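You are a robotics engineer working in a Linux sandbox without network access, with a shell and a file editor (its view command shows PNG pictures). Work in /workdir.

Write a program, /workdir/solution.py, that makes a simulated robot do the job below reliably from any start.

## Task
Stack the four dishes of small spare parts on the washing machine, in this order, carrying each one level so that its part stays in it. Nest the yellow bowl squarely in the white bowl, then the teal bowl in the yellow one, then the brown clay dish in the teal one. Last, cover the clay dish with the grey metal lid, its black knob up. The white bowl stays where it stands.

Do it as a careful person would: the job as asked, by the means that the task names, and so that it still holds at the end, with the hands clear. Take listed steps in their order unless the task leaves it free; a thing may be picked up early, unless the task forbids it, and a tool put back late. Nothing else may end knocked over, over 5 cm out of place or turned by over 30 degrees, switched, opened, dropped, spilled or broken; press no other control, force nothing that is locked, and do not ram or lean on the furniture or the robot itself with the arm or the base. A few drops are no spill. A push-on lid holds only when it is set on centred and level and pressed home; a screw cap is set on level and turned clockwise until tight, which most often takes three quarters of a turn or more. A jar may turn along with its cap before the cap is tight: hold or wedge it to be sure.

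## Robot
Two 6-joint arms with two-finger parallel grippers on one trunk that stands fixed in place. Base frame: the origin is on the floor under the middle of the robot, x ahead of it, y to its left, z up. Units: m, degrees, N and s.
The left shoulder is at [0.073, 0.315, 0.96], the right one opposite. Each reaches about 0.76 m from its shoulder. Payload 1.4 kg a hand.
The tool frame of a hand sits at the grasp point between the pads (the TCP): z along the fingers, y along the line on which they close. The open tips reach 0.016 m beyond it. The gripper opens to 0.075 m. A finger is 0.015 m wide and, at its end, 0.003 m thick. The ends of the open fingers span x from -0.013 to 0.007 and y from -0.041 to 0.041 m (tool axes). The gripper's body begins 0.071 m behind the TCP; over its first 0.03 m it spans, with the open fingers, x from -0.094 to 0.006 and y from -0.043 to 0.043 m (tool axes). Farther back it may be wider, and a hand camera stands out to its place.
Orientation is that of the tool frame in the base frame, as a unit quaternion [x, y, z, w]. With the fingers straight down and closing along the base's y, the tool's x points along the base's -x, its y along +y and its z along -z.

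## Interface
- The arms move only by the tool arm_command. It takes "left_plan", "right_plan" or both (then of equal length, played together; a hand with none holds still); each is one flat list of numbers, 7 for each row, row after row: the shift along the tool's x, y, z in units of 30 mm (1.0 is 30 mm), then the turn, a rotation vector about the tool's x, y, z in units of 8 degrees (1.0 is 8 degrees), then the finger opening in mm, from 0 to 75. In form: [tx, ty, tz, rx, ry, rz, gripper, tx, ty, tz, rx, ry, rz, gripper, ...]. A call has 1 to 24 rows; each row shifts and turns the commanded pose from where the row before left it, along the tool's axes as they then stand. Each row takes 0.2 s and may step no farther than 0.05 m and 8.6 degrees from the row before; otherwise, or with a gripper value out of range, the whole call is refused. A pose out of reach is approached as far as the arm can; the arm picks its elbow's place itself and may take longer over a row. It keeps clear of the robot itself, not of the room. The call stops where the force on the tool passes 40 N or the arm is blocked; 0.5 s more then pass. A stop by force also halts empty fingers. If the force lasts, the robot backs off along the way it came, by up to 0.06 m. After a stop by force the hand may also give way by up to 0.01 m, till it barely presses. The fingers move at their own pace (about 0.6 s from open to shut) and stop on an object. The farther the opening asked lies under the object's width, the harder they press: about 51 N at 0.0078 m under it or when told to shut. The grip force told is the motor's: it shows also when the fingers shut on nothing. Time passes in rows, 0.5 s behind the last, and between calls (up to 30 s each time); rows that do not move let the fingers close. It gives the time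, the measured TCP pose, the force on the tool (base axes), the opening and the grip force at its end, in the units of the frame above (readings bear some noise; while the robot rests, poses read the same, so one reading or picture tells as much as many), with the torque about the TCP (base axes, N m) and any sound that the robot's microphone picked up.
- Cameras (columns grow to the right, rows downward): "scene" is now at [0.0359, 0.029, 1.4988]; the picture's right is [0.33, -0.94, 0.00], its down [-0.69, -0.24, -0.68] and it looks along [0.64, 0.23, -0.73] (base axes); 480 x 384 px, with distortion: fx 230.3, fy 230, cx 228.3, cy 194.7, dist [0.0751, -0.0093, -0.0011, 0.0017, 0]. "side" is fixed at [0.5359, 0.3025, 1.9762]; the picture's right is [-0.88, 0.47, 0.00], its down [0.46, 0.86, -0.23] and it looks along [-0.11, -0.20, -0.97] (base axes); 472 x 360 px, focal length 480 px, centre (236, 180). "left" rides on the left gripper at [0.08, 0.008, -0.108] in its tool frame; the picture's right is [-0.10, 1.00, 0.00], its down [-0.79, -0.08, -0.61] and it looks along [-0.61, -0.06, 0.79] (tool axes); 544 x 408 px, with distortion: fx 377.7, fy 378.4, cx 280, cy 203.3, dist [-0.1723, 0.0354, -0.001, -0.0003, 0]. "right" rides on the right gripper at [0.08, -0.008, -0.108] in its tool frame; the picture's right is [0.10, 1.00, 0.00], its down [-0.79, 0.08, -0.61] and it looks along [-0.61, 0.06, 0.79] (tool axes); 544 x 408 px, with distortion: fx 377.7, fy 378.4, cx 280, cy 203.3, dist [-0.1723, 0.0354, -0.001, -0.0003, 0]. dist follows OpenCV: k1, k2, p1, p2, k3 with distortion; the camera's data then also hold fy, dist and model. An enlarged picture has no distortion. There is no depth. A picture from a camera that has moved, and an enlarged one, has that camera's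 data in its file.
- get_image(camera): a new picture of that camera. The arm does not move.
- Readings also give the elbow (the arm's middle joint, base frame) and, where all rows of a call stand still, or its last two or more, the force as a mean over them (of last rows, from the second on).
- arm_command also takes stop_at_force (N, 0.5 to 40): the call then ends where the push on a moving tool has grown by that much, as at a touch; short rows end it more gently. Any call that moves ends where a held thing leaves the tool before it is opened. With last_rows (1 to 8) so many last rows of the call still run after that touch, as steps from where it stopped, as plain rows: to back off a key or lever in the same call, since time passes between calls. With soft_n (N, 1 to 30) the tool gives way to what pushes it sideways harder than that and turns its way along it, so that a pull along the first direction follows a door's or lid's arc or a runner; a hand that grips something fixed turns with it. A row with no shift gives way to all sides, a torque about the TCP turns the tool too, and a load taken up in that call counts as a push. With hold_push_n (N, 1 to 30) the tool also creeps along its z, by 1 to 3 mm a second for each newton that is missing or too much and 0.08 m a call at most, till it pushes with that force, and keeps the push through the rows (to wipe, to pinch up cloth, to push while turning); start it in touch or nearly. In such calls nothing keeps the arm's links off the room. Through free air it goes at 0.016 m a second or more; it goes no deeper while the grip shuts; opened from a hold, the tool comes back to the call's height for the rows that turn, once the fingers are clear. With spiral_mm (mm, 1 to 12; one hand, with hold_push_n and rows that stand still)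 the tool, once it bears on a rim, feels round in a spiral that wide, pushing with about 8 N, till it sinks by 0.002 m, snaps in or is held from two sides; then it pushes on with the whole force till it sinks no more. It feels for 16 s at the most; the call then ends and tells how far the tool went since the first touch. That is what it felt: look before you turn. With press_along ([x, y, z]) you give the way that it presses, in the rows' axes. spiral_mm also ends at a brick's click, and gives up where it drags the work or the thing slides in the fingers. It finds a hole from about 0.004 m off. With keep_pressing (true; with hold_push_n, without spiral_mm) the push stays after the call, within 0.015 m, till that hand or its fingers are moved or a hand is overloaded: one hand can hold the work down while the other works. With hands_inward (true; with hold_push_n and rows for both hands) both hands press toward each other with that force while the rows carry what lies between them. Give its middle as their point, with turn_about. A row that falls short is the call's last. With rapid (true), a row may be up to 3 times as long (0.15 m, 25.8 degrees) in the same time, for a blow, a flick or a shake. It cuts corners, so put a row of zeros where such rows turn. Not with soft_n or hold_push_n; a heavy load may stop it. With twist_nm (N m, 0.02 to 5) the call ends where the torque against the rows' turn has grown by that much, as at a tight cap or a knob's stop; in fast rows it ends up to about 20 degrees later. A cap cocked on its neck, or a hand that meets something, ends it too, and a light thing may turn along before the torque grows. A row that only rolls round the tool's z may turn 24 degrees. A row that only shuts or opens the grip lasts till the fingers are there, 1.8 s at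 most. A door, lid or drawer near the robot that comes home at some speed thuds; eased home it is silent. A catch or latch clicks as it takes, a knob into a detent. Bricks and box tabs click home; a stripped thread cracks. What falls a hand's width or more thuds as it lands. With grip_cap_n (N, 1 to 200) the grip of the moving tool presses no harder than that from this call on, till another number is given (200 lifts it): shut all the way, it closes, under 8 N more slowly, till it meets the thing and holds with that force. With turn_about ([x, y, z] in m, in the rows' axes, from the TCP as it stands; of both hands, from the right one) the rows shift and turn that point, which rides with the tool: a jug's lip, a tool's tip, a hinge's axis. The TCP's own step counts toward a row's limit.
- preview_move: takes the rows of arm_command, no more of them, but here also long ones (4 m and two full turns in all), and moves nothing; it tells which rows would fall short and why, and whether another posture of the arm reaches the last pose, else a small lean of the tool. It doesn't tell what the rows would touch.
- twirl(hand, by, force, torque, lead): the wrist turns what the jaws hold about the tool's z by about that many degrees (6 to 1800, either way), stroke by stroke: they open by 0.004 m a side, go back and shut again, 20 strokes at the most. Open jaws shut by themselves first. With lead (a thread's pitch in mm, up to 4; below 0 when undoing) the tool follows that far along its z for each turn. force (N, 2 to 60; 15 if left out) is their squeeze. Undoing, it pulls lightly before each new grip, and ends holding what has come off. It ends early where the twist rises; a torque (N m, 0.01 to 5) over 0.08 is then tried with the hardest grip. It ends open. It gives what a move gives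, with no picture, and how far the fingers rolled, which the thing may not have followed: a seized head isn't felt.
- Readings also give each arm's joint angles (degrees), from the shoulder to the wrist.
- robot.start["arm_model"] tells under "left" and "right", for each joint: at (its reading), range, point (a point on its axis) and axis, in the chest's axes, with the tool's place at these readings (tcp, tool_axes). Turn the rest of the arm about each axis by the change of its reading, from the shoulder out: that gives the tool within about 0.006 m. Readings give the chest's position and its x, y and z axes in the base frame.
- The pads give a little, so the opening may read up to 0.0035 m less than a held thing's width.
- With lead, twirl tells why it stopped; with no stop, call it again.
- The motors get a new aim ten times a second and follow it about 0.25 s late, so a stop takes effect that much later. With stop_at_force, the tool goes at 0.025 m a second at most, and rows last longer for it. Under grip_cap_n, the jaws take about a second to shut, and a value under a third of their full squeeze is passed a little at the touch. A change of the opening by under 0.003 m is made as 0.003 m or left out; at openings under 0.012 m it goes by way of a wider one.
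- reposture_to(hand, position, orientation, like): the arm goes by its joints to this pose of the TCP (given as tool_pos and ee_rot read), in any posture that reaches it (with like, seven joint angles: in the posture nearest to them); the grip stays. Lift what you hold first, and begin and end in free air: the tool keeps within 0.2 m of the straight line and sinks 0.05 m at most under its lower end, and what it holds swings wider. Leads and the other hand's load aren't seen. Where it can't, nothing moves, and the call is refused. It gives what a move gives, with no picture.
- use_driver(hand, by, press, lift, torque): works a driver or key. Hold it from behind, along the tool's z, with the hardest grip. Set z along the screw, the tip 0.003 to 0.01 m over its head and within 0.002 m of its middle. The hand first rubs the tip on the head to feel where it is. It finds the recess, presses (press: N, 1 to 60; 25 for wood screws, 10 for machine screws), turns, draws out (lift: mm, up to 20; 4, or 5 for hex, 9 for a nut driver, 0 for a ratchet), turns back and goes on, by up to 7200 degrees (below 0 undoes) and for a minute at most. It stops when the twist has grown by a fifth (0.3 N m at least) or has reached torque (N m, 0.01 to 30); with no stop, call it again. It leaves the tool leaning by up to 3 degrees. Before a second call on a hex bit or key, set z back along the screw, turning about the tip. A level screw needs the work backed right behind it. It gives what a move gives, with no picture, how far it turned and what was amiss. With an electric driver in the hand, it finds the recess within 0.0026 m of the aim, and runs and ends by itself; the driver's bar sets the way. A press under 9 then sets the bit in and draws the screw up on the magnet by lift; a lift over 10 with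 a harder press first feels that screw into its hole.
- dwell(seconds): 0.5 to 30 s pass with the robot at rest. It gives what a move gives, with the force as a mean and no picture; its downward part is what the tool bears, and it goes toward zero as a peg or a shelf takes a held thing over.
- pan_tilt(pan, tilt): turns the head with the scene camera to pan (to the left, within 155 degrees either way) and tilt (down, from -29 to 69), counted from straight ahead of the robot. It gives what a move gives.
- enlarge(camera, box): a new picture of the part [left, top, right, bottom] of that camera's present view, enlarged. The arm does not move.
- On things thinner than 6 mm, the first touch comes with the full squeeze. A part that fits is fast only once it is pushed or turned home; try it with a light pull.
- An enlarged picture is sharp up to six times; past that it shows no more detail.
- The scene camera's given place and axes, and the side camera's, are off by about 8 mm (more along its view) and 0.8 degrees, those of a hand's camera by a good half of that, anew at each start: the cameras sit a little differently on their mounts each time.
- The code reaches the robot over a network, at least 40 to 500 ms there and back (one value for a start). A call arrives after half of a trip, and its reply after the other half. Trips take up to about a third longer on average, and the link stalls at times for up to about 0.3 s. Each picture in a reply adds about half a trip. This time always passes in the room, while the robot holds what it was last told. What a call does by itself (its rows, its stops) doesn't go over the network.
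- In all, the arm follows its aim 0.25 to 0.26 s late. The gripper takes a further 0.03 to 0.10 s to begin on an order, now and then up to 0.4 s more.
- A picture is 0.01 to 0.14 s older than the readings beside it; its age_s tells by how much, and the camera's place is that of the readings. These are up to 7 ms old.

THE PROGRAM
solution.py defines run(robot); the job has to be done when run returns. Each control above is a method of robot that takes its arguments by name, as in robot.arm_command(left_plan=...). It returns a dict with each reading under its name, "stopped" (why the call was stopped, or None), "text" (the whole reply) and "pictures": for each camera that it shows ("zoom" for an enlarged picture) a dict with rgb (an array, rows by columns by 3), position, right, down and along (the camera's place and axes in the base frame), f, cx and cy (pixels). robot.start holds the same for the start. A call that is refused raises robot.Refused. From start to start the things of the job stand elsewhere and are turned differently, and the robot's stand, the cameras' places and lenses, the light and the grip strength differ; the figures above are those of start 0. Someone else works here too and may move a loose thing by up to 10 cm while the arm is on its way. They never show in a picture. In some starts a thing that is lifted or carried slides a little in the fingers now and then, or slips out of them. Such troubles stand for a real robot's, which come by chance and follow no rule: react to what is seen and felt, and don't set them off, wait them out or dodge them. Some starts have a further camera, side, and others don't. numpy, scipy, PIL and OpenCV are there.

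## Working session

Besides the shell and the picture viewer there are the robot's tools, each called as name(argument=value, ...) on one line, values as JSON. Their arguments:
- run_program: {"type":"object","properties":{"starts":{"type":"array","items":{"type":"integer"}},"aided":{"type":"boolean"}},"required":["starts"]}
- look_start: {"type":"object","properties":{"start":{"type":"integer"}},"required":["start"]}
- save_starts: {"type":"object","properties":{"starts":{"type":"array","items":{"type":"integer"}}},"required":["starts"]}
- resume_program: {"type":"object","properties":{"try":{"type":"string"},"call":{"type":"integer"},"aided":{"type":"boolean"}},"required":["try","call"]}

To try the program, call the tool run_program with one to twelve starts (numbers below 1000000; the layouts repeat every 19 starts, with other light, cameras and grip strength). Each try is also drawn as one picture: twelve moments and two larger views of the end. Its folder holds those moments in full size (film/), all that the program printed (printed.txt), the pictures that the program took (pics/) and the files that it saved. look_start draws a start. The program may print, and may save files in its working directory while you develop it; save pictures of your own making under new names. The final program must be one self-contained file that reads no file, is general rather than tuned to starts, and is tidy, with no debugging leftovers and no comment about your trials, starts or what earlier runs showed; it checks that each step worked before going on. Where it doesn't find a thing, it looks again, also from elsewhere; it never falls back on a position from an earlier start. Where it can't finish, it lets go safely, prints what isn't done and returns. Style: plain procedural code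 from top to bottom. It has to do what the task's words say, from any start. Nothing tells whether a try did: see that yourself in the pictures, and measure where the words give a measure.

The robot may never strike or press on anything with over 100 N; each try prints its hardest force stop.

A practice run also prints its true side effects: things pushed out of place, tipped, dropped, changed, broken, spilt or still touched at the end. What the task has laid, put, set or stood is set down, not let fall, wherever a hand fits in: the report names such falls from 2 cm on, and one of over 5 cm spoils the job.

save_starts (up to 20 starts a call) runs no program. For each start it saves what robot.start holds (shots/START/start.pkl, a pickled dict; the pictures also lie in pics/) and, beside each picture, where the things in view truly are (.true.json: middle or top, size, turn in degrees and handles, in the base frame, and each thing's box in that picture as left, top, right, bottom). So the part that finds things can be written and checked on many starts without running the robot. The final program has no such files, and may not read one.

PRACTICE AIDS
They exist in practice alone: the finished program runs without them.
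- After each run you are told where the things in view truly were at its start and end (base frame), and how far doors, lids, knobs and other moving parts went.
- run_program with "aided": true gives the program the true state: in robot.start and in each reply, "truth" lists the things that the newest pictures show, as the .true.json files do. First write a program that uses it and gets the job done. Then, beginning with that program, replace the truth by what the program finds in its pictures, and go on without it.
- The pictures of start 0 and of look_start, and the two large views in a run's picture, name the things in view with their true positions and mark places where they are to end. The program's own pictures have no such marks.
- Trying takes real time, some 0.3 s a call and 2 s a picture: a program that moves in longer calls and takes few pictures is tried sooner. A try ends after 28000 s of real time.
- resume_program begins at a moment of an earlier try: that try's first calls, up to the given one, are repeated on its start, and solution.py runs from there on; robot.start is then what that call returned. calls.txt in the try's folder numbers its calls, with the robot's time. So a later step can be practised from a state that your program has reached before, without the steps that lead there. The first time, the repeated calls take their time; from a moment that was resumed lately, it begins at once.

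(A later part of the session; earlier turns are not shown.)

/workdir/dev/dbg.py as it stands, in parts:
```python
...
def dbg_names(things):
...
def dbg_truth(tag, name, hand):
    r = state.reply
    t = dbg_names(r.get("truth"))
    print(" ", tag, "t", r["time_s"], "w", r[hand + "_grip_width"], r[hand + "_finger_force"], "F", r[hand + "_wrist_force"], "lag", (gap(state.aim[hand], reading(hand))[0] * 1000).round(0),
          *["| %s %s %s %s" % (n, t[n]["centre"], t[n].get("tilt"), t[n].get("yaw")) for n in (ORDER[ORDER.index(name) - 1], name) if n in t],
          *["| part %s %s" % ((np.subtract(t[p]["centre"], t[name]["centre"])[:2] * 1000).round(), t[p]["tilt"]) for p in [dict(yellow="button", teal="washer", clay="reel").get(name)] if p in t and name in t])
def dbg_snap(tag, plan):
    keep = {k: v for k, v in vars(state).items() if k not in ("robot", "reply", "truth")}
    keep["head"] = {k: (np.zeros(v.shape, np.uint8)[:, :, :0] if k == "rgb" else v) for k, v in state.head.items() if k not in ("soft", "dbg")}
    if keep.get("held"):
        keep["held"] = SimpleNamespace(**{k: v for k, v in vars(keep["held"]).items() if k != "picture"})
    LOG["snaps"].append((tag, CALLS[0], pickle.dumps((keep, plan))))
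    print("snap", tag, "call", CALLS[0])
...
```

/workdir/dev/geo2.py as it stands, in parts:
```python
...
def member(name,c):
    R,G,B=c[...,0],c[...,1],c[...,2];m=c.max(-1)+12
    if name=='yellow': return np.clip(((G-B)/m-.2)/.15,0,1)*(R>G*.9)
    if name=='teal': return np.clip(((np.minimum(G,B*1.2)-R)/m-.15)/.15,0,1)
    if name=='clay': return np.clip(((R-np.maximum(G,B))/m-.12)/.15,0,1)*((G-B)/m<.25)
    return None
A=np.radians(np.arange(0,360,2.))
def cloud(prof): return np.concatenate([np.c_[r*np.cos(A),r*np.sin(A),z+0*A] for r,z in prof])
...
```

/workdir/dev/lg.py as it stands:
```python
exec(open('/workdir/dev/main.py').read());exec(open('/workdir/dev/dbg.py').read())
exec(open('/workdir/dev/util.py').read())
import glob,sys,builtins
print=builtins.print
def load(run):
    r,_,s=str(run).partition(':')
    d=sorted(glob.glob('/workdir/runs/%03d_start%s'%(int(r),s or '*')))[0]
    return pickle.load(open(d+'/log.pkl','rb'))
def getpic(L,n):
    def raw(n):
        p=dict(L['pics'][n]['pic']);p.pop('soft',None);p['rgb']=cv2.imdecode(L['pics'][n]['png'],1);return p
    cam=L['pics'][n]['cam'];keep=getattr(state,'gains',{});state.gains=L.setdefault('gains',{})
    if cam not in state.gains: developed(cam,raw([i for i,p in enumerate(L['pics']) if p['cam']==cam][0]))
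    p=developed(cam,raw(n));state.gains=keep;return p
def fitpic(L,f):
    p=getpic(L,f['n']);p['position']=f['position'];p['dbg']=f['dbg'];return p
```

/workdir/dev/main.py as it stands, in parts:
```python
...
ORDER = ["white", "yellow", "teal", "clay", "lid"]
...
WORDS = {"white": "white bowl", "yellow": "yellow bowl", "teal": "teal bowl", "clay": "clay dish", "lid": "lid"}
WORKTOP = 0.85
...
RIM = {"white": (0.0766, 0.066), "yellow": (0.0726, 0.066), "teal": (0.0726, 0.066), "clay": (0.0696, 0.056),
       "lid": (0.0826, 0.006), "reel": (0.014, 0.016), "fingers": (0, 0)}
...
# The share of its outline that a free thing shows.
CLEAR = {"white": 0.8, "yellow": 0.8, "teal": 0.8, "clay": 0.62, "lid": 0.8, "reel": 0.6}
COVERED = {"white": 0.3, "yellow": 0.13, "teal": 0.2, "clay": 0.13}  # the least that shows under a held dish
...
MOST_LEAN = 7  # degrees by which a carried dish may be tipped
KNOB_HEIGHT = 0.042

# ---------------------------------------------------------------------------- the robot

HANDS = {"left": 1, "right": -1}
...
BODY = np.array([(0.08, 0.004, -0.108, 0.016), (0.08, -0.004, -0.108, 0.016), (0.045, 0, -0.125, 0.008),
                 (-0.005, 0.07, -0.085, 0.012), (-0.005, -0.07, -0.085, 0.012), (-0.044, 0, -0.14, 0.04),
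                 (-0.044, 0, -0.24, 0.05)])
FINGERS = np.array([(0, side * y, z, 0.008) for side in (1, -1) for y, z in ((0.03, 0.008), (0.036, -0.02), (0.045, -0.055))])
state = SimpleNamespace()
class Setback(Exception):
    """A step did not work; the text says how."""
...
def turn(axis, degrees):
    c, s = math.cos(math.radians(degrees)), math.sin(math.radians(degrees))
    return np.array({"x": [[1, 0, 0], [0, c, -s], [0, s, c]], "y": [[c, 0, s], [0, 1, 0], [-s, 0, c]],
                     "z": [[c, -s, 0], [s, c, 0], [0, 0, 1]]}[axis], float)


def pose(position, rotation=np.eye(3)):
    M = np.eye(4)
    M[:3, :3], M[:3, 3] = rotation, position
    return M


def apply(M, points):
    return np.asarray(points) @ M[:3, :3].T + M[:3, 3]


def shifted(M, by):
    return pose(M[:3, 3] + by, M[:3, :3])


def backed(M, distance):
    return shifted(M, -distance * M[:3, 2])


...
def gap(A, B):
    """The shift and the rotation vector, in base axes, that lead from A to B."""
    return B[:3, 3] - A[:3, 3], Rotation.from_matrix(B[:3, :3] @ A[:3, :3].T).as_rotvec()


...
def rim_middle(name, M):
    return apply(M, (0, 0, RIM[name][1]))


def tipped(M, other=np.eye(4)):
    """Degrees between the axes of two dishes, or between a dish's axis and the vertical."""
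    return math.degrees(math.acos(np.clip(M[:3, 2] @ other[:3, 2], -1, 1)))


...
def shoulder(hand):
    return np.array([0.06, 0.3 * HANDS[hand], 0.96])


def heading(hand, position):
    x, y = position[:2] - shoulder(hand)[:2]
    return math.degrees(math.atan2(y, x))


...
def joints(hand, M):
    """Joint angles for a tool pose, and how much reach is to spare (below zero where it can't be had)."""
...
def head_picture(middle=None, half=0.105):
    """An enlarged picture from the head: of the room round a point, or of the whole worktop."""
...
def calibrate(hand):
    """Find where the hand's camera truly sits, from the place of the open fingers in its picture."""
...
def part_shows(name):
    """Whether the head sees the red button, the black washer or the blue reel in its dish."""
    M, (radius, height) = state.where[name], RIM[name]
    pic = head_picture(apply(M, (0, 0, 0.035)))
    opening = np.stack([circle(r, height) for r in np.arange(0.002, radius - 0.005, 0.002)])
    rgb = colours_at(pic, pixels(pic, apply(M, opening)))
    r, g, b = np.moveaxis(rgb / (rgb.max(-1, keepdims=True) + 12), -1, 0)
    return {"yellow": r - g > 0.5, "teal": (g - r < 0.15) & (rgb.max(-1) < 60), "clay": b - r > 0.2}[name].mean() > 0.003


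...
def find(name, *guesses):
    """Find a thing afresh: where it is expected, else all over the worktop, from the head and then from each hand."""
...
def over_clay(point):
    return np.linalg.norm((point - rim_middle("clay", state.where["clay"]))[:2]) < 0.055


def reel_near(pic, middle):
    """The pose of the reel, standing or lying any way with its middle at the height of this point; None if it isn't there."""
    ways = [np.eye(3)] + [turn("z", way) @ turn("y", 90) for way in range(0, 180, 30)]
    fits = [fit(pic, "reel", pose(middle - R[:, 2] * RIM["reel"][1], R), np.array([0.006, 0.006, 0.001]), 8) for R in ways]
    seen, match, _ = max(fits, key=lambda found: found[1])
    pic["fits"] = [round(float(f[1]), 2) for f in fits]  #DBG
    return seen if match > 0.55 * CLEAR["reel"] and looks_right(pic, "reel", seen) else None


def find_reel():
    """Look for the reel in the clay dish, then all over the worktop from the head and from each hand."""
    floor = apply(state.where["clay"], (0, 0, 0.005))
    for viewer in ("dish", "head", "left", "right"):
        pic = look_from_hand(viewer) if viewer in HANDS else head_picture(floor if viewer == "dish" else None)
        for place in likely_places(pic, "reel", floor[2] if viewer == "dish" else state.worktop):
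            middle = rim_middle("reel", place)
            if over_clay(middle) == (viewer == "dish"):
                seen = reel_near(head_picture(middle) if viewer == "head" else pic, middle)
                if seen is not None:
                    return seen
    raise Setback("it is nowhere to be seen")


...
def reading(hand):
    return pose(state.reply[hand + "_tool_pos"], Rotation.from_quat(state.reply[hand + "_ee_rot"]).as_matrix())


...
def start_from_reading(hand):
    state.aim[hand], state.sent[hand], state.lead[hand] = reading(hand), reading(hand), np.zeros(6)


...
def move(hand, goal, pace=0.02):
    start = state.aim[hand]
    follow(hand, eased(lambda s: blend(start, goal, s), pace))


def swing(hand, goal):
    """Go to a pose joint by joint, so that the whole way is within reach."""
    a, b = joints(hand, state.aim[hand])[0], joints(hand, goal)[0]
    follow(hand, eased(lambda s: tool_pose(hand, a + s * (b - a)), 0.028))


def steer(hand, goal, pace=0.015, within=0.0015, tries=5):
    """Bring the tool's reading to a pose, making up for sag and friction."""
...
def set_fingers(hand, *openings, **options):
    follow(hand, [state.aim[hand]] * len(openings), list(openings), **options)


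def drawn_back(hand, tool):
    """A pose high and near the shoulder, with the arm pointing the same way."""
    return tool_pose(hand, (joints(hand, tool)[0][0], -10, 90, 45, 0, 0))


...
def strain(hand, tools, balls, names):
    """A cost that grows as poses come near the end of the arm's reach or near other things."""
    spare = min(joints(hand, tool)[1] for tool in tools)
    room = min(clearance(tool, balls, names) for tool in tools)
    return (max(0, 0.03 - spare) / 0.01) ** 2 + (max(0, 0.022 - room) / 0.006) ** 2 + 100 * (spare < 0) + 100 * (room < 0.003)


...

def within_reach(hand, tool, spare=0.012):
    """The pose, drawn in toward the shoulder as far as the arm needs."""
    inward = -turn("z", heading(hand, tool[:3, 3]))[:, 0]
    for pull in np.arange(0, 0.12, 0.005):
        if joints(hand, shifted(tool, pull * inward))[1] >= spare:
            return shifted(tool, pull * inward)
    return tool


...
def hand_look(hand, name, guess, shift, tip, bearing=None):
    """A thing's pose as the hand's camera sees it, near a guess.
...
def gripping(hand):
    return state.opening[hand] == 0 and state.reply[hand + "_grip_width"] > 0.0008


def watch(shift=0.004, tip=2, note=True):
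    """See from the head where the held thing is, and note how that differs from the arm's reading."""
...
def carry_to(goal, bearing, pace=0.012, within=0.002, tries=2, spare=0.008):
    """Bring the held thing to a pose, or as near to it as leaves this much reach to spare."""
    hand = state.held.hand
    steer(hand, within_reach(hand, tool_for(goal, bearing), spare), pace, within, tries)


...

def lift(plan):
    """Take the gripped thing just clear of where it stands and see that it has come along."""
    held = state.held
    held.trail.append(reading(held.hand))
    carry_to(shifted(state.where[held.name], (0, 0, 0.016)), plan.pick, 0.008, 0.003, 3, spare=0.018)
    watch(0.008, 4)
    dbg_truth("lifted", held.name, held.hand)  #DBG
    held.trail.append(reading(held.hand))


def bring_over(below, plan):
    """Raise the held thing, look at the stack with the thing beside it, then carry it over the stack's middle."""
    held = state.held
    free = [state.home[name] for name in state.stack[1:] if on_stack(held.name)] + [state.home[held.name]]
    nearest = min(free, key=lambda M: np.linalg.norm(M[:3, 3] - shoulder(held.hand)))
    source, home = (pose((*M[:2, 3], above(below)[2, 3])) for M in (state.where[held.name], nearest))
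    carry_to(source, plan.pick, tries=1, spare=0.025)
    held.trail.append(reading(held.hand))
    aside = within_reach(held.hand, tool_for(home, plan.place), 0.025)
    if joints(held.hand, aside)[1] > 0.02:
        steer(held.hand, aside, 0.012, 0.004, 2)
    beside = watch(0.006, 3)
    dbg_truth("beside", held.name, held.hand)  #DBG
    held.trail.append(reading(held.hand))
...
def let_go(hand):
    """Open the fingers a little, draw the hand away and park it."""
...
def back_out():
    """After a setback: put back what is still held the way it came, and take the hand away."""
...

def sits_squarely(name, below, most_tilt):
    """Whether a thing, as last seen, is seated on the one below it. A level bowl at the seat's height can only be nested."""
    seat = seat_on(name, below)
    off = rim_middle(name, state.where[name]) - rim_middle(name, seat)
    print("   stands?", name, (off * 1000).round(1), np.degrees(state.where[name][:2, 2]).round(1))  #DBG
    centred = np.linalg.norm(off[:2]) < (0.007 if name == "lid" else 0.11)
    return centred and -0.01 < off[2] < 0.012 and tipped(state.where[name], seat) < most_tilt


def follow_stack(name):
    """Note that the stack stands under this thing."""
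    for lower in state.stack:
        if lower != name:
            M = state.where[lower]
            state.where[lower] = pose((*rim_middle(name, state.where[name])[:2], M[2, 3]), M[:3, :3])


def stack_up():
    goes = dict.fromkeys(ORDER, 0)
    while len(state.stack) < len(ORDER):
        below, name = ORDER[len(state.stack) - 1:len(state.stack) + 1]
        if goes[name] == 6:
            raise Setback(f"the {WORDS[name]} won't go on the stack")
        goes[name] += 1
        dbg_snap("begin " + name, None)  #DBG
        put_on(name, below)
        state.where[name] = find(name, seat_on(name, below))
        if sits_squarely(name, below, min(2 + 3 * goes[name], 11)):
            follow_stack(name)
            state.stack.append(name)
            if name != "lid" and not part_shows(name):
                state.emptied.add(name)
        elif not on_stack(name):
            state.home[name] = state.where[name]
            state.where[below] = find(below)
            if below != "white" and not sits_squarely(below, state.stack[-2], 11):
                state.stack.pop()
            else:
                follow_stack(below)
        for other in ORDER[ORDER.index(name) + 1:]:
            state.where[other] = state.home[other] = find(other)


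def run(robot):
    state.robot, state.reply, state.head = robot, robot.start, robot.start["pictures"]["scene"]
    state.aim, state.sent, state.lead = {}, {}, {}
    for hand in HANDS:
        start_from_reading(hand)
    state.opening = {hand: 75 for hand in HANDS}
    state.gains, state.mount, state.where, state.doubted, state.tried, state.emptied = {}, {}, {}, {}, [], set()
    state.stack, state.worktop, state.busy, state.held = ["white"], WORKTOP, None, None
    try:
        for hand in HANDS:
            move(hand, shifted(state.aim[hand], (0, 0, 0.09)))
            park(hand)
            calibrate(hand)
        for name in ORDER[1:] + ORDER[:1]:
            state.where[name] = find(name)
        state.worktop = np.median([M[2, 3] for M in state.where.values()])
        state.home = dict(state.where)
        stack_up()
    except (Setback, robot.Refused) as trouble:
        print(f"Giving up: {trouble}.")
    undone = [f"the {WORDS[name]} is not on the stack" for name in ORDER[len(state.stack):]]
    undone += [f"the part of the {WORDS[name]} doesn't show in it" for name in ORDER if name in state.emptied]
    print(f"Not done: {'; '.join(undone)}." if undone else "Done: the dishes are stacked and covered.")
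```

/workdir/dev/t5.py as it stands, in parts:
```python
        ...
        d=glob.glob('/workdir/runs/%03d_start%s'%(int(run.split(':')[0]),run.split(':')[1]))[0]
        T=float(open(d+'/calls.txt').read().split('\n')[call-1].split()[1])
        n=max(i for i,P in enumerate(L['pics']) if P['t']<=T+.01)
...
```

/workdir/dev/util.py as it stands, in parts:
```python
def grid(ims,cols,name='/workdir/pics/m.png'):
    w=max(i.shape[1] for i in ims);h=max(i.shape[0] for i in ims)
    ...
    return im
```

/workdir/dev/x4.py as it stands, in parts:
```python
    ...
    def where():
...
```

```bash
cd /workdir && python3 - <<'E'
s=open('dev/main.py').read()
def rep(a,b,n=1):
    global s
    assert s.count(a)==n,(a,s.count(a))
    s=s.replace(a,b)
rep('''for way in range(0, 180, 30)]''','''for way in range(0, 180, 15)]''')
rep('''np.array([0.006, 0.006, 0.001]), 8)''','''np.array([0.006, 0.006, 0.002]), 4)''')
rep('''"reel": 0.6}''','''"reel": 0.7}''')
rep('''    """Look for the reel in the clay dish, then all over the worktop from the head and from each hand."""''',
'''    """The reel's pose in the clay dish, else on the worktop as the head or a hand sees it; None if it is nowhere."""''')
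rep('''    raise Setback("it is nowhere to be seen")
''','''    return None
''')
rep('''                 (-0.005, 0.07, -0.085, 0.012), (-0.005, -0.07, -0.085, 0.012), (-0.044, 0, -0.14, 0.04),
                 (-0.044, 0, -0.24, 0.05)])''','''                 (-0.005, 0.07, -0.085, 0.012), (-0.005, -0.07, -0.085, 0.012), (-0.044, 0, -0.14, 0.04),
                 (-0.044, 0, -0.24, 0.05), (-0.08, 0.03, -0.085, 0.014), (-0.08, -0.03, -0.085, 0.014)])''')
rep('''def within_reach(hand, tool, spare=0.012):''','''def hovering(tool, distance):
    return shifted(backed(tool, distance), (0, 0, 0.4 * distance))


def reel_holds(hand, middle, ways):
    """The costs and poses of a tool that holds the reel with its middle here, heading these ways and closing level."""
    rim, holds = rim_middle("clay", state.where["clay"]), []
    for way, tilt in itertools.product(ways, (20, 30, 40, 48) if over_clay(middle) else (-35, 20, 30, 40, 48)):
        tool = backed(pose(middle, turn("z", way) @ turn("y", 180 - tilt)), 0.009)
        cost = strain(hand, (tool, hovering(tool, 0.04)), BODY, state.where)
        if over_clay(middle):
            entry = backed(tool, (tool[2, 3] - rim[2]) / tool[2, 2])[:3, 3]
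            cost += (max(0, np.linalg.norm(entry - rim) - 0.038) / 0.004) ** 2
        else:
            cost += strain(hand, [shifted(tool, (0, 0, 0.045))], FINGERS, state.where)
        holds.append((cost + abs(joints(hand, tool)[0][5]) / 100, tool))
    return [hold for hold in holds if hold[0] < 50]


def choose_reel_move(reel):
    """The hand and the two tool poses that stand the reel in the clay dish or, failing that, lay it ready for that.

    Lying on the worktop across the arm's heading, it can be taken with the camera raised and turned on end.
    """
    ways = math.degrees(math.atan2(reel[1, 2], reel[0, 2])) + np.arange(0, 360, 15 if tipped(reel) < 45 else 90)
    spots = [np.r_[state.home[name][:2, 3], state.worktop + RIM["reel"][0]] for name in ORDER[1:-1]]
    moves = []
    for hand in HANDS:
        picks = reel_holds(hand, rim_middle("reel", reel), ways)
        goals = [(0, apply(state.where["clay"], (0, 0, FLOOR + RIM["reel"][1])), np.eye(3)[2])]
        goals += [(30 + 40 * np.linalg.norm(spot - shoulder(hand)), spot, turn("z", heading(hand, spot))[:, 1]) for spot in spots]
        for detour, middle, axis in goals:
            for (a, pick), (b, place) in itertools.product(picks, reel_holds(hand, middle, range(0, 360, 10))):
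                askew = math.degrees(math.acos(min(1, abs(axis @ place[:3, :3] @ pick[:3, :3].T @ reel[:3, 2]))))
                moves.append((detour + a + b + (askew / 4) ** 2, hand, pick, place))
    if not moves or min(move[0] for move in moves) > 100:
        raise Setback("no hand can reach it there")
    b = min(moves, key=lambda move: move[0]); print("reel plan", round(b[0], 1), b[1], [(T[:3, 3].round(3), joints(b[1], T)[0].round(), round(tipped(T))) for T in b[2:]])  #DBG
    return min(moves, key=lambda move: move[0])[1:]


def within_reach(hand, tool, spare=0.012):''')
rep('''KNOB_HEIGHT = 0.042
''','''KNOB_HEIGHT = 0.042
FLOOR = 0.005  # a dish's floor over its foot
''')
rep('''floor = apply(state.where["clay"], (0, 0, 0.005))''','''floor = apply(state.where["clay"], (0, 0, FLOOR))''')
rep('''    carry_to(shifted(state.where[held.name], (0, 0, 0.016)), plan.pick, 0.008, 0.003, 3, spare=0.018)
    watch(0.008, 4)
    dbg_truth("lifted", held.name, held.hand)  #DBG
    held.trail.append(reading(held.hand))
''','''    source = state.where[held.name]
    carry_to(backed(source, -0.016 - tipped(source) / 1500), plan.pick, 0.008, 0.003, 3, spare=0.018)
    seen = watch(0.008, 4)
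    dbg_truth("lifted", held.name, held.hand)  #DBG
    held.trail.append(reading(held.hand))
    return seen
''')
rep('''def bring_over(below, plan):''','''def bring_over(lifted, below, plan):''')
rep('''for M in (state.where[held.name], nearest))''','''for M in (lifted, nearest))''')
rep('''        lift(plan)
        bring_over(below, plan)
''','''        bring_over(lift(plan), below, plan)
''')
rep('''def sits_squarely(name, below, most_tilt):''','''def come_down(hand, tool, name=None, known=None):
    """Bring the tool to a pose, corrected on the way by where the hand's camera sees a thing whose pose is known."""
    seen, goal = known, tool
    swing(hand, drawn_back(hand, tool))
    swing(hand, within_reach(hand, hovering(tool, 0.13)))
    for distance, shift, tip in ((0.09, 0.015, 4), (0.04, 0.005, 2), (0.015, 0.004, 1)):
        steer(hand, within_reach(hand, hovering(goal, distance)), within=0.003, tries=3)
        if name:
            seen = hand_look(hand, name, seen, shift, tip)
            goal = shifted(tool, rim_middle(name, seen) - rim_middle(name, known))
    steer(hand, goal, within=0.002, tries=3)


def touch_down(hand):
    """Lower the tool in small steps till it no longer follows."""
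    sag = state.aim[hand][2, 3] - reading(hand)[2, 3]
    for _ in range(10):
        move(hand, shifted(state.aim[hand], (0, 0, -0.003)))
        dbg_reel("touch", hand)  #DBG
        if state.aim[hand][2, 3] - reading(hand)[2, 3] < sag - 0.005:
            return move(hand, shifted(state.aim[hand], (0, 0, 0.004)))
    raise Setback("nothing bears it where it should come to rest")


def move_reel(reel):
    """Take the reel from where it is and set it down in the clay dish, or ready for that on the worktop."""
    hand, pick, place = choose_reel_move(reel)
    dish = "clay", state.where["clay"]
    state.busy = hand
    set_fingers(hand, 46)
    come_down(hand, pick, *(dish if over_clay(pick[:3, 3]) else ("reel", reel)))
    dbg_reel("at", hand)  #DBG
    set_fingers(hand, 0, 0, 0, grip_cap_n=15)
    dbg_reel("shut", hand)  #DBG
    if not gripping(hand):
        raise Setback("the fingers shut on nothing")
    state.held = SimpleNamespace(trail=[reading(hand)])
    move(hand, within_reach(hand, hovering(state.aim[hand], 0.1)))
    state.held.trail.append(reading(hand))
    come_down(hand, shifted(place, (0, 0, 0.006)), *(dish if over_clay(place[:3, 3]) else ()))
    dbg_reel("over", hand)  #DBG
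    touch_down(hand)
    let_go(hand)


def stand_reel():
    """See that the reel stands in the clay dish; where a slip has upset it, stand it there again. Gives whether it does."""
    for goes_left in range(6, -1, -1):
        reel = find_reel()
        print("reel", None if reel is None else (rim_middle("reel", reel).round(3), reel[:3, 2].round(2)))  #DBG
        stands = reel is not None and over_clay(rim_middle("reel", reel)) and tipped(reel) < 45
        if stands or reel is None or not goes_left:
            return stands
        try:
            move_reel(reel)
        except (Setback, state.robot.Refused) as setback:
            print(f"The reel: {setback}.")
            back_out()
        state.where["clay"] = find("clay")


def sits_squarely(name, below, most_tilt):''')
rep('''        if sits_squarely(name, below, min(2 + 3 * goes[name], 11)):
            follow_stack(name)
            state.stack.append(name)
            if name != "lid" and not part_shows(name):
                state.emptied.add(name)
''','''        most_tilt = min(2 + 3 * goes[name], 11)
        if name != "lid" and sits_squarely(name, below, most_tilt):
            state.part_kept[name] = stand_reel() if name == "clay" else part_shows(name)
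        if sits_squarely(name, below, most_tilt):
            follow_stack(name)
            state.stack.append(name)
''')
rep('''state.tried, state.emptied = {}, {}, {}, {}, [], set()''','''state.part_kept, state.tried = {}, {}, {}, {}, {}, []''')
rep('''    undone += [f"the part of the {WORDS[name]} doesn't show in it" for name in ORDER if name in state.emptied]''',
'''    undone += [f"the part of the {WORDS[name]} doesn't show in its place" for name, kept in state.part_kept.items() if not kept]''')
rep('''    """Whether the head sees the red button, the black washer or the blue reel in its dish."""''','''    """Whether the head sees the red button or the black washer in its bowl."""''')
rep('''    r, g, b = np.moveaxis(rgb / (rgb.max(-1, keepdims=True) + 12), -1, 0)
    return {"yellow": r - g > 0.5, "teal": (g - r < 0.15) & (rgb.max(-1) < 60), "clay": b - r > 0.2}[name].mean() > 0.003''',
'''    redness = (rgb[..., 0] - rgb[..., 1]) / (rgb.max(-1) + 12)
    return np.mean(redness > 0.5 if name == "yellow" else (redness > -0.15) & (rgb.max(-1) < 60)) > 0.003''')
open('dev/main.py','w').write(s)
d=open('dev/dbg.py').read()
if 'def dbg_reel' not in d:
    d=d.replace('def dbg_snap(','''def dbg_reel(tag, hand):
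    r = state.reply
    t = dbg_names(r.get("truth"))
    print(" ", tag, "t", r["time_s"], "w", r[hand + "_grip_width"], "F", r[hand + "_wrist_force"], "tcp", reading(hand)[:3, 3].round(3), "lag", (gap(state.aim[hand], reading(hand))[0] * 1000).round(0),
          *["| %s %s %s" % (n, t[n]["centre"], t[n].get("tilt")) for n in ("reel", "clay") if n in t])
def dbg_snap(''')
    open('dev/dbg.py','w').write(d)
E
cat > dev/plan_reel.py <<'E'
exec(open('/workdir/dev/lg.py').read())
import time
for W in ((0.481,0.05),(0.56,-0.032),(0.616,0.1),(0.61,0.06),(0.604,0.05)):
    W=np.array(W);state.worktop=.85
    state.where={n:pose((*W,z)) for n,z in (('white',.85),('yellow',.872),('teal',.90),('clay',.94))}
    state.where['lid']=pose((*(W+(-.06,-.21)),.85))
    state.home={n:pose((*(W+d),.85)) for n,d in (('yellow',(-.06,.2)),('teal',(.12,-.19)),('clay',(.12,.18)))}
    print('W',W)
    for a in (0,30,60,90,120,150):
        R=turn('z',a)@turn('y',90);reel=pose(np.r_[W+(-.008,.008),.959]-R[:,2]*.016,R)
        for k in range(3):
            t0=time.time()
            try: hand,pick,place=choose_reel_move(reel)
            except Setback as e: print(a,k,e);break
            reel=place@np.linalg.inv(pick)@reel
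            if over_clay(reel[:3,3]): print('  ',a,'done in',k+1,'tilt',round(min(tipped(reel),180-tipped(reel))),round(time.time()-t0,1));break
E
python3 dev/plan_reel.py | sed 's/array//g; s/  */ /g' | cut -c1-200
```

```text
W [0.481 0.05 ]
reel plan 46.2 left [(([0.473, 0.064, 0.966]), ([-22., 35., 66., 63., -37., 63.]), 140), (([0.415, 0.251, 0.871]), ([ -7., 2., 136., 2., -2., 2.]), 140)]
reel plan 3.8 left [(([0.422, 0.255, 0.871]), ([ 12., 39., 91., 65., -32., -63.]), 145), (([0.475, 0.053, 0.967]), ([-31., 15., 101., 16., 1., -1.]), 132)]
 0 done in 2 tilt 7 0.5
reel plan 45.7 left [(([0.471, 0.062, 0.967]), ([-27., 30., 71., 53., -16., 29.]), 150), (([0.415, 0.251, 0.871]), ([ -7., 2., 136., 2., -2., 2.]), 140)]
reel plan 3.8 left [(([0.422, 0.255, 0.871]), ([ 12., 39., 91., 65., -32., -63.]), 145), (([0.475, 0.053, 0.967]), ([-31., 15., 101., 16., 1., -1.]), 132)]
 30 done in 2 tilt 7 0.5
reel plan 45.4 left [(([0.469, 0.06 , 0.967]), ([-30., 27., 76., 47., 0., -0.]), 150), (([0.415, 0.251, 0.871]), ([ -7., 2., 136., 2., -2., 2.]), 140)]
reel plan 3.8 left [(([0.422, 0.255, 0.871]), ([ 12., 39., 91., 65., -32., -63.]), 145), (([0.475, 0.053, 0.967]), ([-31., 15., 101., 16., 1., -1.]), 132)]
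 60 done in 2 tilt 7 0.5
reel plan 45.7 left [(([0.468, 0.058, 0.967]), ([-34., 30., 71., 53., 16., -30.]), 150), (([0.415, 0.251, 0.871]), ([ -7., 2., 136., 2., -2., 2.]), 140)]
reel plan 3.8 left [(([0.422, 0.255, 0.871]), ([ 12., 39., 91., 65., -32., -63.]), 145), (([0.475, 0.053, 0.967]), ([-31., 15., 101., 16., 1., -1.]), 132)]
 90 done in 2 tilt 7 0.5
reel plan 46.0 left [(([0.468, 0.055, 0.966]), ([-39., 35., 65., 63., 37., -64.]), 140), (([0.415, 0.251, 0.871]), ([ -7., 2., 136., 2., -2., 2.]), 140)]
reel plan 3.8 left [(([0.422, 0.255, 0.871]), ([ 12., 39., 91., 65., -32., -63.]), 145), (([0.475, 0.053, 0.967]), ([-31., 15., 101., 16., 1., -1.]), 132)]
 120 done in 2 tilt 7 0.5
reel plan 46.4 left [(([0.469, 0.06 , 0.967]), ([-30., 27., 76., 47., 0., -0.]), 150), (([0.422, 0.254, 0.872]), ([ -0., 27., 96., 62., -30., 101.]), 150)]
reel plan 3.8 left [(([0.422, 0.255, 0.871]), ([ 12., 39., 91., 65., -32., -63.]), 145), (([0.475, 0.053, 0.967]), ([-31., 15., 101., 16., 1., -1.]), 132)]
 150 done in 2 tilt 7 0.5
W [ 0.56 -0.032]
reel plan 69.4 left [(([ 0.545, -0.024, 0.965]), ([-40., 46., 54., 40., 28., -29.]), 132), (([0.501, 0.174, 0.871]), ([ -7., 47., 67., 70., -40., 94.]), 140)]
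reel plan 2.5 left [(([0.501, 0.173, 0.871]), ([ 0., 52., 66., 68., -34., -77.]), 145), (([ 0.554, -0.029, 0.967]), ([-34., 41., 63., 28., 3., -3.]), 132)]
 0 done in 2 tilt 1 0.5
reel plan 56.9 left [(([ 0.549, -0.019, 0.966]), ([-29., 54., 35., 55., -19., 24.]), 140), (([0.495, 0.17 , 0.871]), ([-16., 21., 112., 7., -3., 3.]), 140)]
reel plan 17.2 left [(([0.498, 0.163, 0.871]), ([-34., 55., 61., 73., 34., 74.]), 145), (([ 0.554, -0.029, 0.967]), ([-34., 41., 63., 28., 3., -3.]), 132)]
 30 done in 2 tilt 7 0.5
reel plan 51.2 left [(([ 0.547, -0.021, 0.966]), ([-34., 47., 48., 45., 2., -3.]), 140), (([0.495, 0.17 , 0.871]), ([-16., 21., 112., 7., -3., 3.]), 140)]
reel plan 17.2 left [(([0.498, 0.163, 0.871]), ([-34., 55., 61., 73., 34., 74.]), 145), (([ 0.554, -0.029, 0.967]), ([-34., 41., 63., 28., 3., -3.]), 132)]
 60 done in 2 tilt 7 0.5
reel plan 58.4 left [(([ 0.545, -0.024, 0.965]), ([-40., 46., 54., 40., 28., -29.]), 132), (([0.495, 0.17 , 0.871]), ([-16., 21., 112., 7., -3., 3.]), 140)]
reel plan 17.2 left [(([0.498, 0.163, 0.871]), ([-34., 55., 61., 73., 34., 74.]), 145), (([ 0.554, -0.029, 0.967]), ([-34., 41., 63., 28., 3., -3.]), 132)]
 90 done in 2 tilt 7 0.5
reel plan 61.6 right [(([ 0.547, -0.027, 0.966]), ([29., 39., 62., 39., 1., -1.]), 140), (([0.496, 0.163, 0.87 ]), ([46., 56., 58., 18., 3., -3.]), 132)]
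reel plan 50.2 left [(([0.498, 0.166, 0.872]), ([-19., 41., 72., 59., 19., -68.]), 160), (([0.495, 0.17 , 0.871]), ([-16., 21., 112., 7., -3., 3.]), 140)]
reel plan 17.2 left [(([0.498, 0.163, 0.871]), ([-34., 55., 61., 73., 34., 74.]), 145), (([ 0.554, -0.029, 0.967]), ([-34., 41., 63., 28., 3., -3.]), 132)]
 120 done in 3 tilt 7 0.5
reel plan 58.2 left [(([ 0.547, -0.021, 0.966]), ([-34., 47., 48., 45., 2., -3.]), 140), (([0.501, 0.174, 0.871]), ([ -7., 47., 67., 70., -40., 94.]), 140)]
reel plan 5.5 left [(([0.501, 0.173, 0.871]), ([ 0., 52., 66., 68., -34., -77.]), 145), (([ 0.554, -0.029, 0.967]), ([-34., 41., 63., 28., 3., -3.]), 132)]
 150 done in 2 tilt 7 0.5
W [0.616 0.1 ]
reel plan 77.3 left [(([0.602, 0.108, 0.966]), ([-22., 47., 48., 47., 14., -17.]), 140), (([0.554, 0.305, 0.871]), ([ 9., 47., 65., 58., -39., 76.]), 140)]
reel plan 4.1 left [(([0.554, 0.305, 0.871]), ([ 16., 50., 71., 56., -35., -95.]), 145), (([0.61 , 0.102, 0.967]), ([-20., 38., 67., 27., -0., 0.]), 132)]
 0 done in 2 tilt 7 0.5
reel plan 63.9 left [(([0.605, 0.114, 0.965]), ([-12., 47., 50., 46., -34., 37.]), 132), (([0.553, 0.3 , 0.872]), ([ 0., 44., 69., 48., -0., 0.]), 160)]
reel plan 50.2 left [(([0.553, 0.3 , 0.872]), ([ 0., 44., 69., 48., -0., 0.]), 160), (([0.553, 0.3 , 0.872]), ([ 0., 44., 69., 48., -0., 0.]), 160)]
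reel plan 50.2 left [(([0.553, 0.3 , 0.872]), ([ 0., 44., 69., 48., -0., 0.]), 160), (([0.553, 0.3 , 0.872]), ([ 0., 44., 69., 48., -0., 0.]), 160)]
reel plan 51.5 left [(([0.603, 0.111, 0.966]), ([-18., 45., 52., 44., -8., 10.]), 140), (([0.553, 0.3 , 0.872]), ([ 0., 44., 69., 48., -0., 0.]), 160)]
reel plan 50.2 left [(([0.553, 0.3 , 0.872]), ([ 0., 44., 69., 48., -0., 0.]), 160), (([0.553, 0.3 , 0.872]), ([ 0., 44., 69., 48., -0., 0.]), 160)]
reel plan 50.2 left [(([0.553, 0.3 , 0.872]), ([ 0., 44., 69., 48., 0., -0.]), 160), (([0.553, 0.3 , 0.872]), ([ 0., 44., 69., 48., -0., 0.]), 160)]
reel plan 51.5 left [(([0.602, 0.108, 0.966]), ([-22., 47., 48., 47., 14., -17.]), 140), (([0.553, 0.3 , 0.872]), ([ 0., 44., 69., 48., -0., 0.]), 160)]
reel plan 50.2 left [(([0.553, 0.3 , 0.872]), ([ 0., 44., 69., 48., -0., 0.]), 160), (([0.553, 0.3 , 0.872]), ([ 0., 44., 69., 48., -0., 0.]), 160)]
reel plan 50.2 left [(([0.553, 0.3 , 0.872]), ([ 0., 44., 69., 48., -0., 0.]), 160), (([0.553, 0.3 , 0.872]), ([ 0., 44., 69., 48., -0., 0.]), 160)]
reel plan 93.5 left [(([0.605, 0.114, 0.965]), ([-12., 47., 50., 46., -34., 37.]), 132), (([0.554, 0.305, 0.871]), ([ 9., 47., 65., 58., -39., 76.]), 140)]
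reel plan 1.1 left [(([0.554, 0.305, 0.871]), ([ 16., 50., 71., 56., -35., -95.]), 145), (([0.61 , 0.102, 0.967]), ([-20., 38., 67., 27., -0., 0.]), 132)]
 120 done in 2 tilt 1 0.5
reel plan 77.2 left [(([0.603, 0.111, 0.966]), ([-18., 45., 52., 44., -8., 10.]), 140), (([0.554, 0.305, 0.871]), ([ 9., 47., 65., 58., -39., 76.]), 140)]
reel plan 4.1 left [(([0.554, 0.305, 0.871]), ([ 16., 50., 71., 56., -35., -95.]), 145), (([0.61 , 0.102, 0.967]), ([-20., 38., 67., 27., -0., 0.]), 132)]
 150 done in 2 tilt 7 0.5
W [0.61 0.06]
reel plan 69.4 left [(([0.596, 0.068, 0.966]), ([-27., 52., 38., 53., 17., -21.]), 140), (([0.549, 0.266, 0.871]), ([ 5., 50., 61., 65., -40., 83.]), 140)]
reel plan 4.0 left [(([0.549, 0.265, 0.871]), ([ 11., 54., 64., 63., -35., -88.]), 145), (([0.604, 0.062, 0.967]), ([-24., 41., 63., 28., 3., -3.]), 132)]
 0 done in 2 tilt 7 0.5
reel plan 64.8 left [(([0.599, 0.074, 0.965]), ([-16., 48., 49., 44., -31., 33.]), 132), (([0.544, 0.26 , 0.871]), ([ -6., 27., 103., 10., 4., -4.]), 140)]
reel plan 51.5 left [(([0.544, 0.26 , 0.871]), ([ -6., 27., 103., 10., 4., -4.]), 140), (([0.544, 0.26 , 0.871]), ([ -6., 27., 103., 10., 4., -4.]), 140)]
reel plan 51.5 left [(([0.544, 0.26 , 0.871]), ([ -6., 27., 103., 10., 4., -4.]), 140), (([0.544, 0.26 , 0.871]), ([ -6., 27., 103., 10., 4., -4.]), 140)]
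reel plan 53.4 left [(([0.597, 0.071, 0.966]), ([-22., 48., 47., 46., -5., 6.]), 140), (([0.544, 0.26 , 0.871]), ([ -6., 27., 103., 10., 4., -4.]), 140)]
reel plan 51.5 left [(([0.544, 0.26 , 0.871]), ([ -6., 27., 103., 10., 4., -4.]), 140), (([0.544, 0.26 , 0.871]), ([ -6., 27., 103., 10., 4., -4.]), 140)]
reel plan 51.5 left [(([0.544, 0.26 , 0.871]), ([ -6., 27., 103., 10., 4., -4.]), 140), (([0.544, 0.26 , 0.871]), ([ -6., 27., 103., 10., 4., -4.]), 140)]
reel plan 56.3 left [(([0.596, 0.068, 0.966]), ([-27., 52., 38., 53., 17., -21.]), 140), (([0.544, 0.26 , 0.871]), ([ -6., 27., 103., 10., 4., -4.]), 140)]
reel plan 51.5 left [(([0.544, 0.26 , 0.871]), ([ -6., 27., 103., 10., 4., -4.]), 140), (([0.544, 0.26 , 0.871]), ([ -6., 27., 103., 10., 4., -4.]), 140)]
reel plan 51.5 left [(([0.544, 0.26 , 0.871]), ([ -6., 27., 103., 10., 4., -4.]), 140), (([0.544, 0.26 , 0.871]), ([ -6., 27., 103., 10., 4., -4.]), 140)]
reel plan 81.8 left [(([0.599, 0.074, 0.965]), ([-16., 48., 49., 44., -31., 33.]), 132), (([0.549, 0.266, 0.871]), ([ 5., 50., 61., 65., -40., 83.]), 140)]
reel plan 1.0 left [(([0.549, 0.265, 0.871]), ([ 11., 54., 64., 63., -35., -88.]), 145), (([0.604, 0.062, 0.967]), ([-24., 41., 63., 28., 3., -3.]), 132)]
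 120 done in 2 tilt 1 0.5
reel plan 66.5 left [(([0.597, 0.071, 0.966]), ([-22., 48., 47., 46., -5., 6.]), 140), (([0.549, 0.266, 0.871]), ([ 5., 50., 61., 65., -40., 83.]), 140)]
reel plan 4.0 left [(([0.549, 0.265, 0.871]), ([ 11., 54., 64., 63., -35., -88.]), 145), (([0.604, 0.062, 0.967]), ([-24., 41., 63., 28., 3., -3.]), 132)]
 150 done in 2 tilt 7 0.5
W [0.604 0.05 ]
reel plan 68.2 left [(([0.59 , 0.058, 0.966]), ([-28., 52., 39., 53., 18., -22.]), 140), (([0.542, 0.245, 0.871]), ([-15., 49., 63., 65., 40., -84.]), 140)]
reel plan 7.1 left [(([0.542, 0.245, 0.871]), ([-22., 53., 66., 63., 35., 87.]), 145), (([0.598, 0.052, 0.967]), ([-26., 40., 63., 28., 4., -4.]), 132)]
 0 done in 2 tilt 7 0.5
reel plan 63.9 left [(([0.593, 0.064, 0.965]), ([-18., 47., 52., 42., -30., 31.]), 132), (([0.538, 0.251, 0.871]), ([ -5., 26., 105., 9., -3., 4.]), 140)]
reel plan 51.0 left [(([0.538, 0.251, 0.871]), ([ -5., 26., 105., 9., -3., 4.]), 140), (([0.538, 0.251, 0.871]), ([ -5., 26., 105., 9., -3., 4.]), 140)]
reel plan 51.0 left [(([0.538, 0.251, 0.871]), ([ -5., 26., 105., 9., -3., 4.]), 140), (([0.538, 0.251, 0.871]), ([ -5., 26., 105., 9., -3., 4.]), 140)]
reel plan 52.6 left [(([0.591, 0.061, 0.966]), ([-23., 47., 48., 45., -4., 5.]), 140), (([0.538, 0.251, 0.871]), ([ -5., 26., 105., 9., -3., 4.]), 140)]
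reel plan 51.0 left [(([0.538, 0.251, 0.871]), ([ -5., 26., 105., 9., -3., 4.]), 140), (([0.538, 0.251, 0.871]), ([ -5., 26., 105., 9., -3., 4.]), 140)]
reel plan 51.0 left [(([0.538, 0.251, 0.871]), ([ -5., 26., 105., 9., -3., 4.]), 140), (([0.538, 0.251, 0.871]), ([ -5., 26., 105., 9., -3., 4.]), 140)]
reel plan 55.8 left [(([0.59 , 0.058, 0.966]), ([-28., 52., 39., 53., 18., -22.]), 140), (([0.538, 0.251, 0.871]), ([ -5., 26., 105., 9., -3., 4.]), 140)]
reel plan 51.0 left [(([0.538, 0.251, 0.871]), ([ -5., 26., 105., 9., -3., 4.]), 140), (([0.538, 0.251, 0.871]), ([ -5., 26., 105., 9., -3., 4.]), 140)]
reel plan 51.0 left [(([0.538, 0.251, 0.871]), ([ -5., 26., 105., 9., -3., 4.]), 140), (([0.538, 0.251, 0.871]), ([ -5., 26., 105., 9., -3., 4.]), 140)]
reel plan 80.2 left [(([0.593, 0.064, 0.965]), ([-18., 47., 52., 42., -30., 31.]), 132), (([0.542, 0.245, 0.871]), ([-15., 49., 63., 65., 40., -84.]), 140)]
reel plan 4.1 left [(([0.542, 0.245, 0.871]), ([-22., 53., 66., 63., 35., 87.]), 145), (([0.598, 0.052, 0.967]), ([-26., 40., 63., 28., 4., -4.]), 132)]
 120 done in 2 tilt 1 0.5
reel plan 65.0 left [(([0.591, 0.061, 0.966]), ([-23., 47., 48., 45., -4., 5.]), 140), (([0.542, 0.245, 0.871]), ([-15., 49., 63., 65., 40., -84.]), 140)]
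reel plan 7.1 left [(([0.542, 0.245, 0.871]), ([-22., 53., 66., 63., 35., 87.]), 145), (([0.598, 0.052, 0.967]), ([-26., 40., 63., 28., 4., -4.]), 132)]
 150 done in 2 tilt 7 0.5
```

```bash
cd /workdir && python3 - <<'E'
s=open('dev/main.py').read()
def rep(a,b,n=1):
    global s
    assert s.count(a)==n,(a,s.count(a))
    s=s.replace(a,b)
rep('''        goals += [(30 + 40 * np.linalg.norm(spot - shoulder(hand)), spot, turn("z", heading(hand, spot))[:, 1]) for spot in spots]
''','''        for spot in spots:
            across = turn("z", heading(hand, spot) - 72 * HANDS[hand])[:, 0]
            goals.append((60 * np.linalg.norm(spot - shoulder(hand)), spot, across))
''')
open('dev/main.py','w').write(s)
E
sed -i 's/for W in .*/for W in ((0.481,0.05),(0.51,.114),(0.56,-0.032),(0.56,.013),(0.616,0.1),(0.61,0.06),(0.604,0.05),(.61,.129)):/; s/for a in (0,30,60,90,120,150)/for a in range(0,180,15)/' dev/plan_reel.py; python3 dev/plan_reel.py | sed 's/array//g; s/  */ /g' | awk '/^reel plan/{printf "%s%s ", $3, substr($4,1,1); next} /^W/{print "\n" $0; next} {printf "(%s:%s t%s) | ", $1, $4, $6}'
```

```text
W [0.481 0.05 ]
23.6l 4.0l (0:2 t7) | 23.2l 4.0l (15:2 t7) | 23.1l 4.0l (30:2 t7) | 22.9l 4.0l (45:2 t7) | 22.8l 4.0l (60:2 t7) | 22.9l 4.0l (75:2 t7) | 23.1l 4.0l (90:2 t7) | 23.2l 4.0l (105:2 t7) | 23.4l 4.0l (120:2 t7) | 23.5l 4.0l (135:2 t7) | 23.4l 4.0l (150:2 t7) | 23.5l 4.0l (165:2 t7) | 
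W [0.51 0.114]
25.1l 4.0l (0:2 t7) | 25.3l 4.0l (15:2 t7) | 24.7l 4.0l (30:2 t7) | 24.5l 4.0l (45:2 t7) | 24.4l 4.0l (60:2 t7) | 24.4l 4.0l (75:2 t7) | 24.5l 4.0l (90:2 t7) | 24.6l 4.0l (105:2 t7) | 24.8l 4.0l (120:2 t7) | 25.1l 4.0l (135:2 t7) | 25.0l 4.0l (150:2 t7) | 25.0l 4.0l (165:2 t7) | 
W [ 0.56 -0.032]
42.0l 1.0l (0:2 t1) | 43.2l 4.0l (15:2 t7) | 35.9l 4.0l (30:2 t7) | 30.9l 4.0l (45:2 t7) | 30.1l 4.0l (60:2 t7) | 31.8l 4.0l (75:2 t7) | 37.3l 4.0l (90:2 t7) | 45.2r 28.9l 4.0l (105:3 t7) | 36.5l 4.0l (120:2 t7) | 31.6l 4.0l (135:2 t7) | 30.8l 4.0l (150:2 t7) | 32.4l 4.0l (165:2 t7) | 
W [0.56 0.013]
30.2l 4.1l (0:2 t7) | 39.7l 1.1l (15:2 t1) | 30.8l 4.1l (30:2 t7) | 29.7l 4.1l (45:2 t7) | 29.4l 4.1l (60:2 t7) | 29.1l 4.1l (75:2 t7) | 29.7l 4.1l (90:2 t7) | 35.2l 4.1l (105:2 t7) | 31.3l 4.1l (120:2 t7) | 30.2l 4.1l (135:2 t7) | 30.0l 4.1l (150:2 t7) | 29.7l 4.1l (165:2 t7) | 
W [0.616 0.1 ]
32.6l 4.1l (0:2 t7) | 40.0l 4.1l (15:2 t7) | 44.4l 4.1l (30:2 t7) | 34.9l 4.1l (45:2 t7) | 32.0l 4.1l (60:2 t7) | 31.5l 4.1l (75:2 t7) | 32.1l 4.1l (90:2 t7) | 37.0l 4.1l (105:2 t7) | 49.0l 1.1l (120:2 t1) | 35.5l 4.1l (135:2 t7) | 32.6l 4.1l (150:2 t7) | 32.0l 4.1l (165:2 t7) | 
W [0.61 0.06]
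36.7l 4.0l (0:2 t7) | 43.3l 1.0l (15:2 t1) | 44.3l 4.0l (30:2 t7) | 36.1l 4.0l (45:2 t7) | 32.8l 4.0l (60:2 t7) | 32.5l 4.0l (75:2 t7) | 35.8l 4.0l (90:2 t7) | 38.4l 4.0l (105:2 t7) | 49.2l 1.0l (120:2 t1) | 37.1l 4.0l (135:2 t7) | 33.8l 4.0l (150:2 t7) | 33.5l 4.0l (165:2 t7) | 
W [0.604 0.05 ]
35.8l 4.0l (0:2 t7) | 42.7l 1.0l (15:2 t1) | 43.1l 4.0l (30:2 t7) | 34.5l 4.0l (45:2 t7) | 31.8l 4.0l (60:2 t7) | 31.7l 4.0l (75:2 t7) | 35.1l 4.0l (90:2 t7) | 38.0l 4.0l (105:2 t7) | 47.8l 1.0l (120:2 t1) | 35.2l 4.0l (135:2 t7) | 32.5l 4.0l (150:2 t7) | 32.4l 4.0l (165:2 t7) | 
W [0.61 0.129]
31.3l 4.0l (0:2 t7) | 32.8l 4.0l (15:2 t7) | 40.3l 1.0l (30:2 t1) | 32.3l 4.0l (45:2 t7) | 31.4l 4.0l (60:2 t7) | 31.0l 4.0l (75:2 t7) | 30.6l 4.0l (90:2 t7) | 32.2l 4.0l (105:2 t7) | 35.7l 4.0l (120:2 t7) | 33.0l 4.0l (135:2 t7) | 32.1l 4.0l (150:2 t7) | 31.6l 4.0l (165:2 t7) | 
```

```bash
cd /workdir && cat > dev/callof.py <<'E'
# usage: callof.py RUNDIR PICNUMBER -> number of the call before that zoom picture
import sys,glob
d='runs/'+sys.argv[1];z=sorted(int(p.split('/')[-1].split('_')[0]) for p in glob.glob(d+'/pics/*_zoom.png'))
e=[int(l.split()[0]) for l in open(d+'/calls.txt') if l.split()[-1]=='enlarge']
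print(len(z),len(e),e[z.index(int(sys.argv[2]))]-1)
E
python3 dev/callof.py 038_start95 245; python3 dev/callof.py 034_start91 291; python3 dev/callof.py 024_start39 264; python3 dev/callof.py 034_start88 252;  python3 dev/callof.py 038_start101 273
cat > dev/cold.py <<'E'
# usage: cold.py NSTACKED EXPFILE : throw-away solution.py that rebuilds the state with both hands parked
import sys
src=open('/workdir/dev/main.py').read()+open('/workdir/dev/dbg.py').read()+open(sys.argv[2]).read()+'''
def plain_run(robot):
    state.robot = robot
    state.reply = robot.dwell(seconds=0.5)
    r = robot.get_image(camera="scene")
    state.head = r["pictures"]["scene"]
    T = dbg_names(r.get("truth"))
    state.aim, state.sent, state.lead = {}, {}, {}
    for hand in HANDS:
        start_from_reading(hand)
    state.opening = {hand: 75 for hand in HANDS}
    state.gains, state.mount, state.where, state.doubted, state.part_kept, state.tried = {}, {}, {}, {}, {}, []
    state.stack, state.worktop, state.busy, state.held = ORDER[:%d], WORKTOP, None, None
    head_picture()
    for hand in HANDS:
        calibrate(hand)
    W = np.array(T["clay"]["centre"][:2])
    C = find("clay", pose((*W, 0.94)))
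    for n, dz in (("white", 0.088), ("yellow", 0.068), ("teal", 0.039), ("clay", 0)):
        state.where[n] = pose(C[:3, 3] - (0, 0, dz)) if dz else C
    state.home = {n: pose((*(C[:2, 3] + d), 0.85)) for n, d in (("yellow", (-.06, .2)), ("teal", (.12, -.19)), ("clay", (.12, .18)), ("lid", (-.06, -.2)))}
    state.where["lid"] = find("lid")
    state.worktop = state.where["lid"][2, 3] if tipped(state.where["lid"]) < 10 else WORKTOP
    print("worktop", state.worktop, "clay", C[:3, 3], T["clay"]["centre"], "lid", state.where["lid"][:3, 3], tipped(state.where["lid"]))
    exp()
'''%int(sys.argv[1])
open('/workdir/solution.py','w').write(src)
E
cat > dev/y1.py <<'E'

def exp():
    print("STANDS", stand_reel())
    print(dbg_names(state.robot.get_image(camera="scene").get("truth")).get("reel"))
E
python3 dev/cold.py 4 dev/y1.py
```

```text
88 88 212
91 91 255
84 84 228
92 92 216
108 108 239
```

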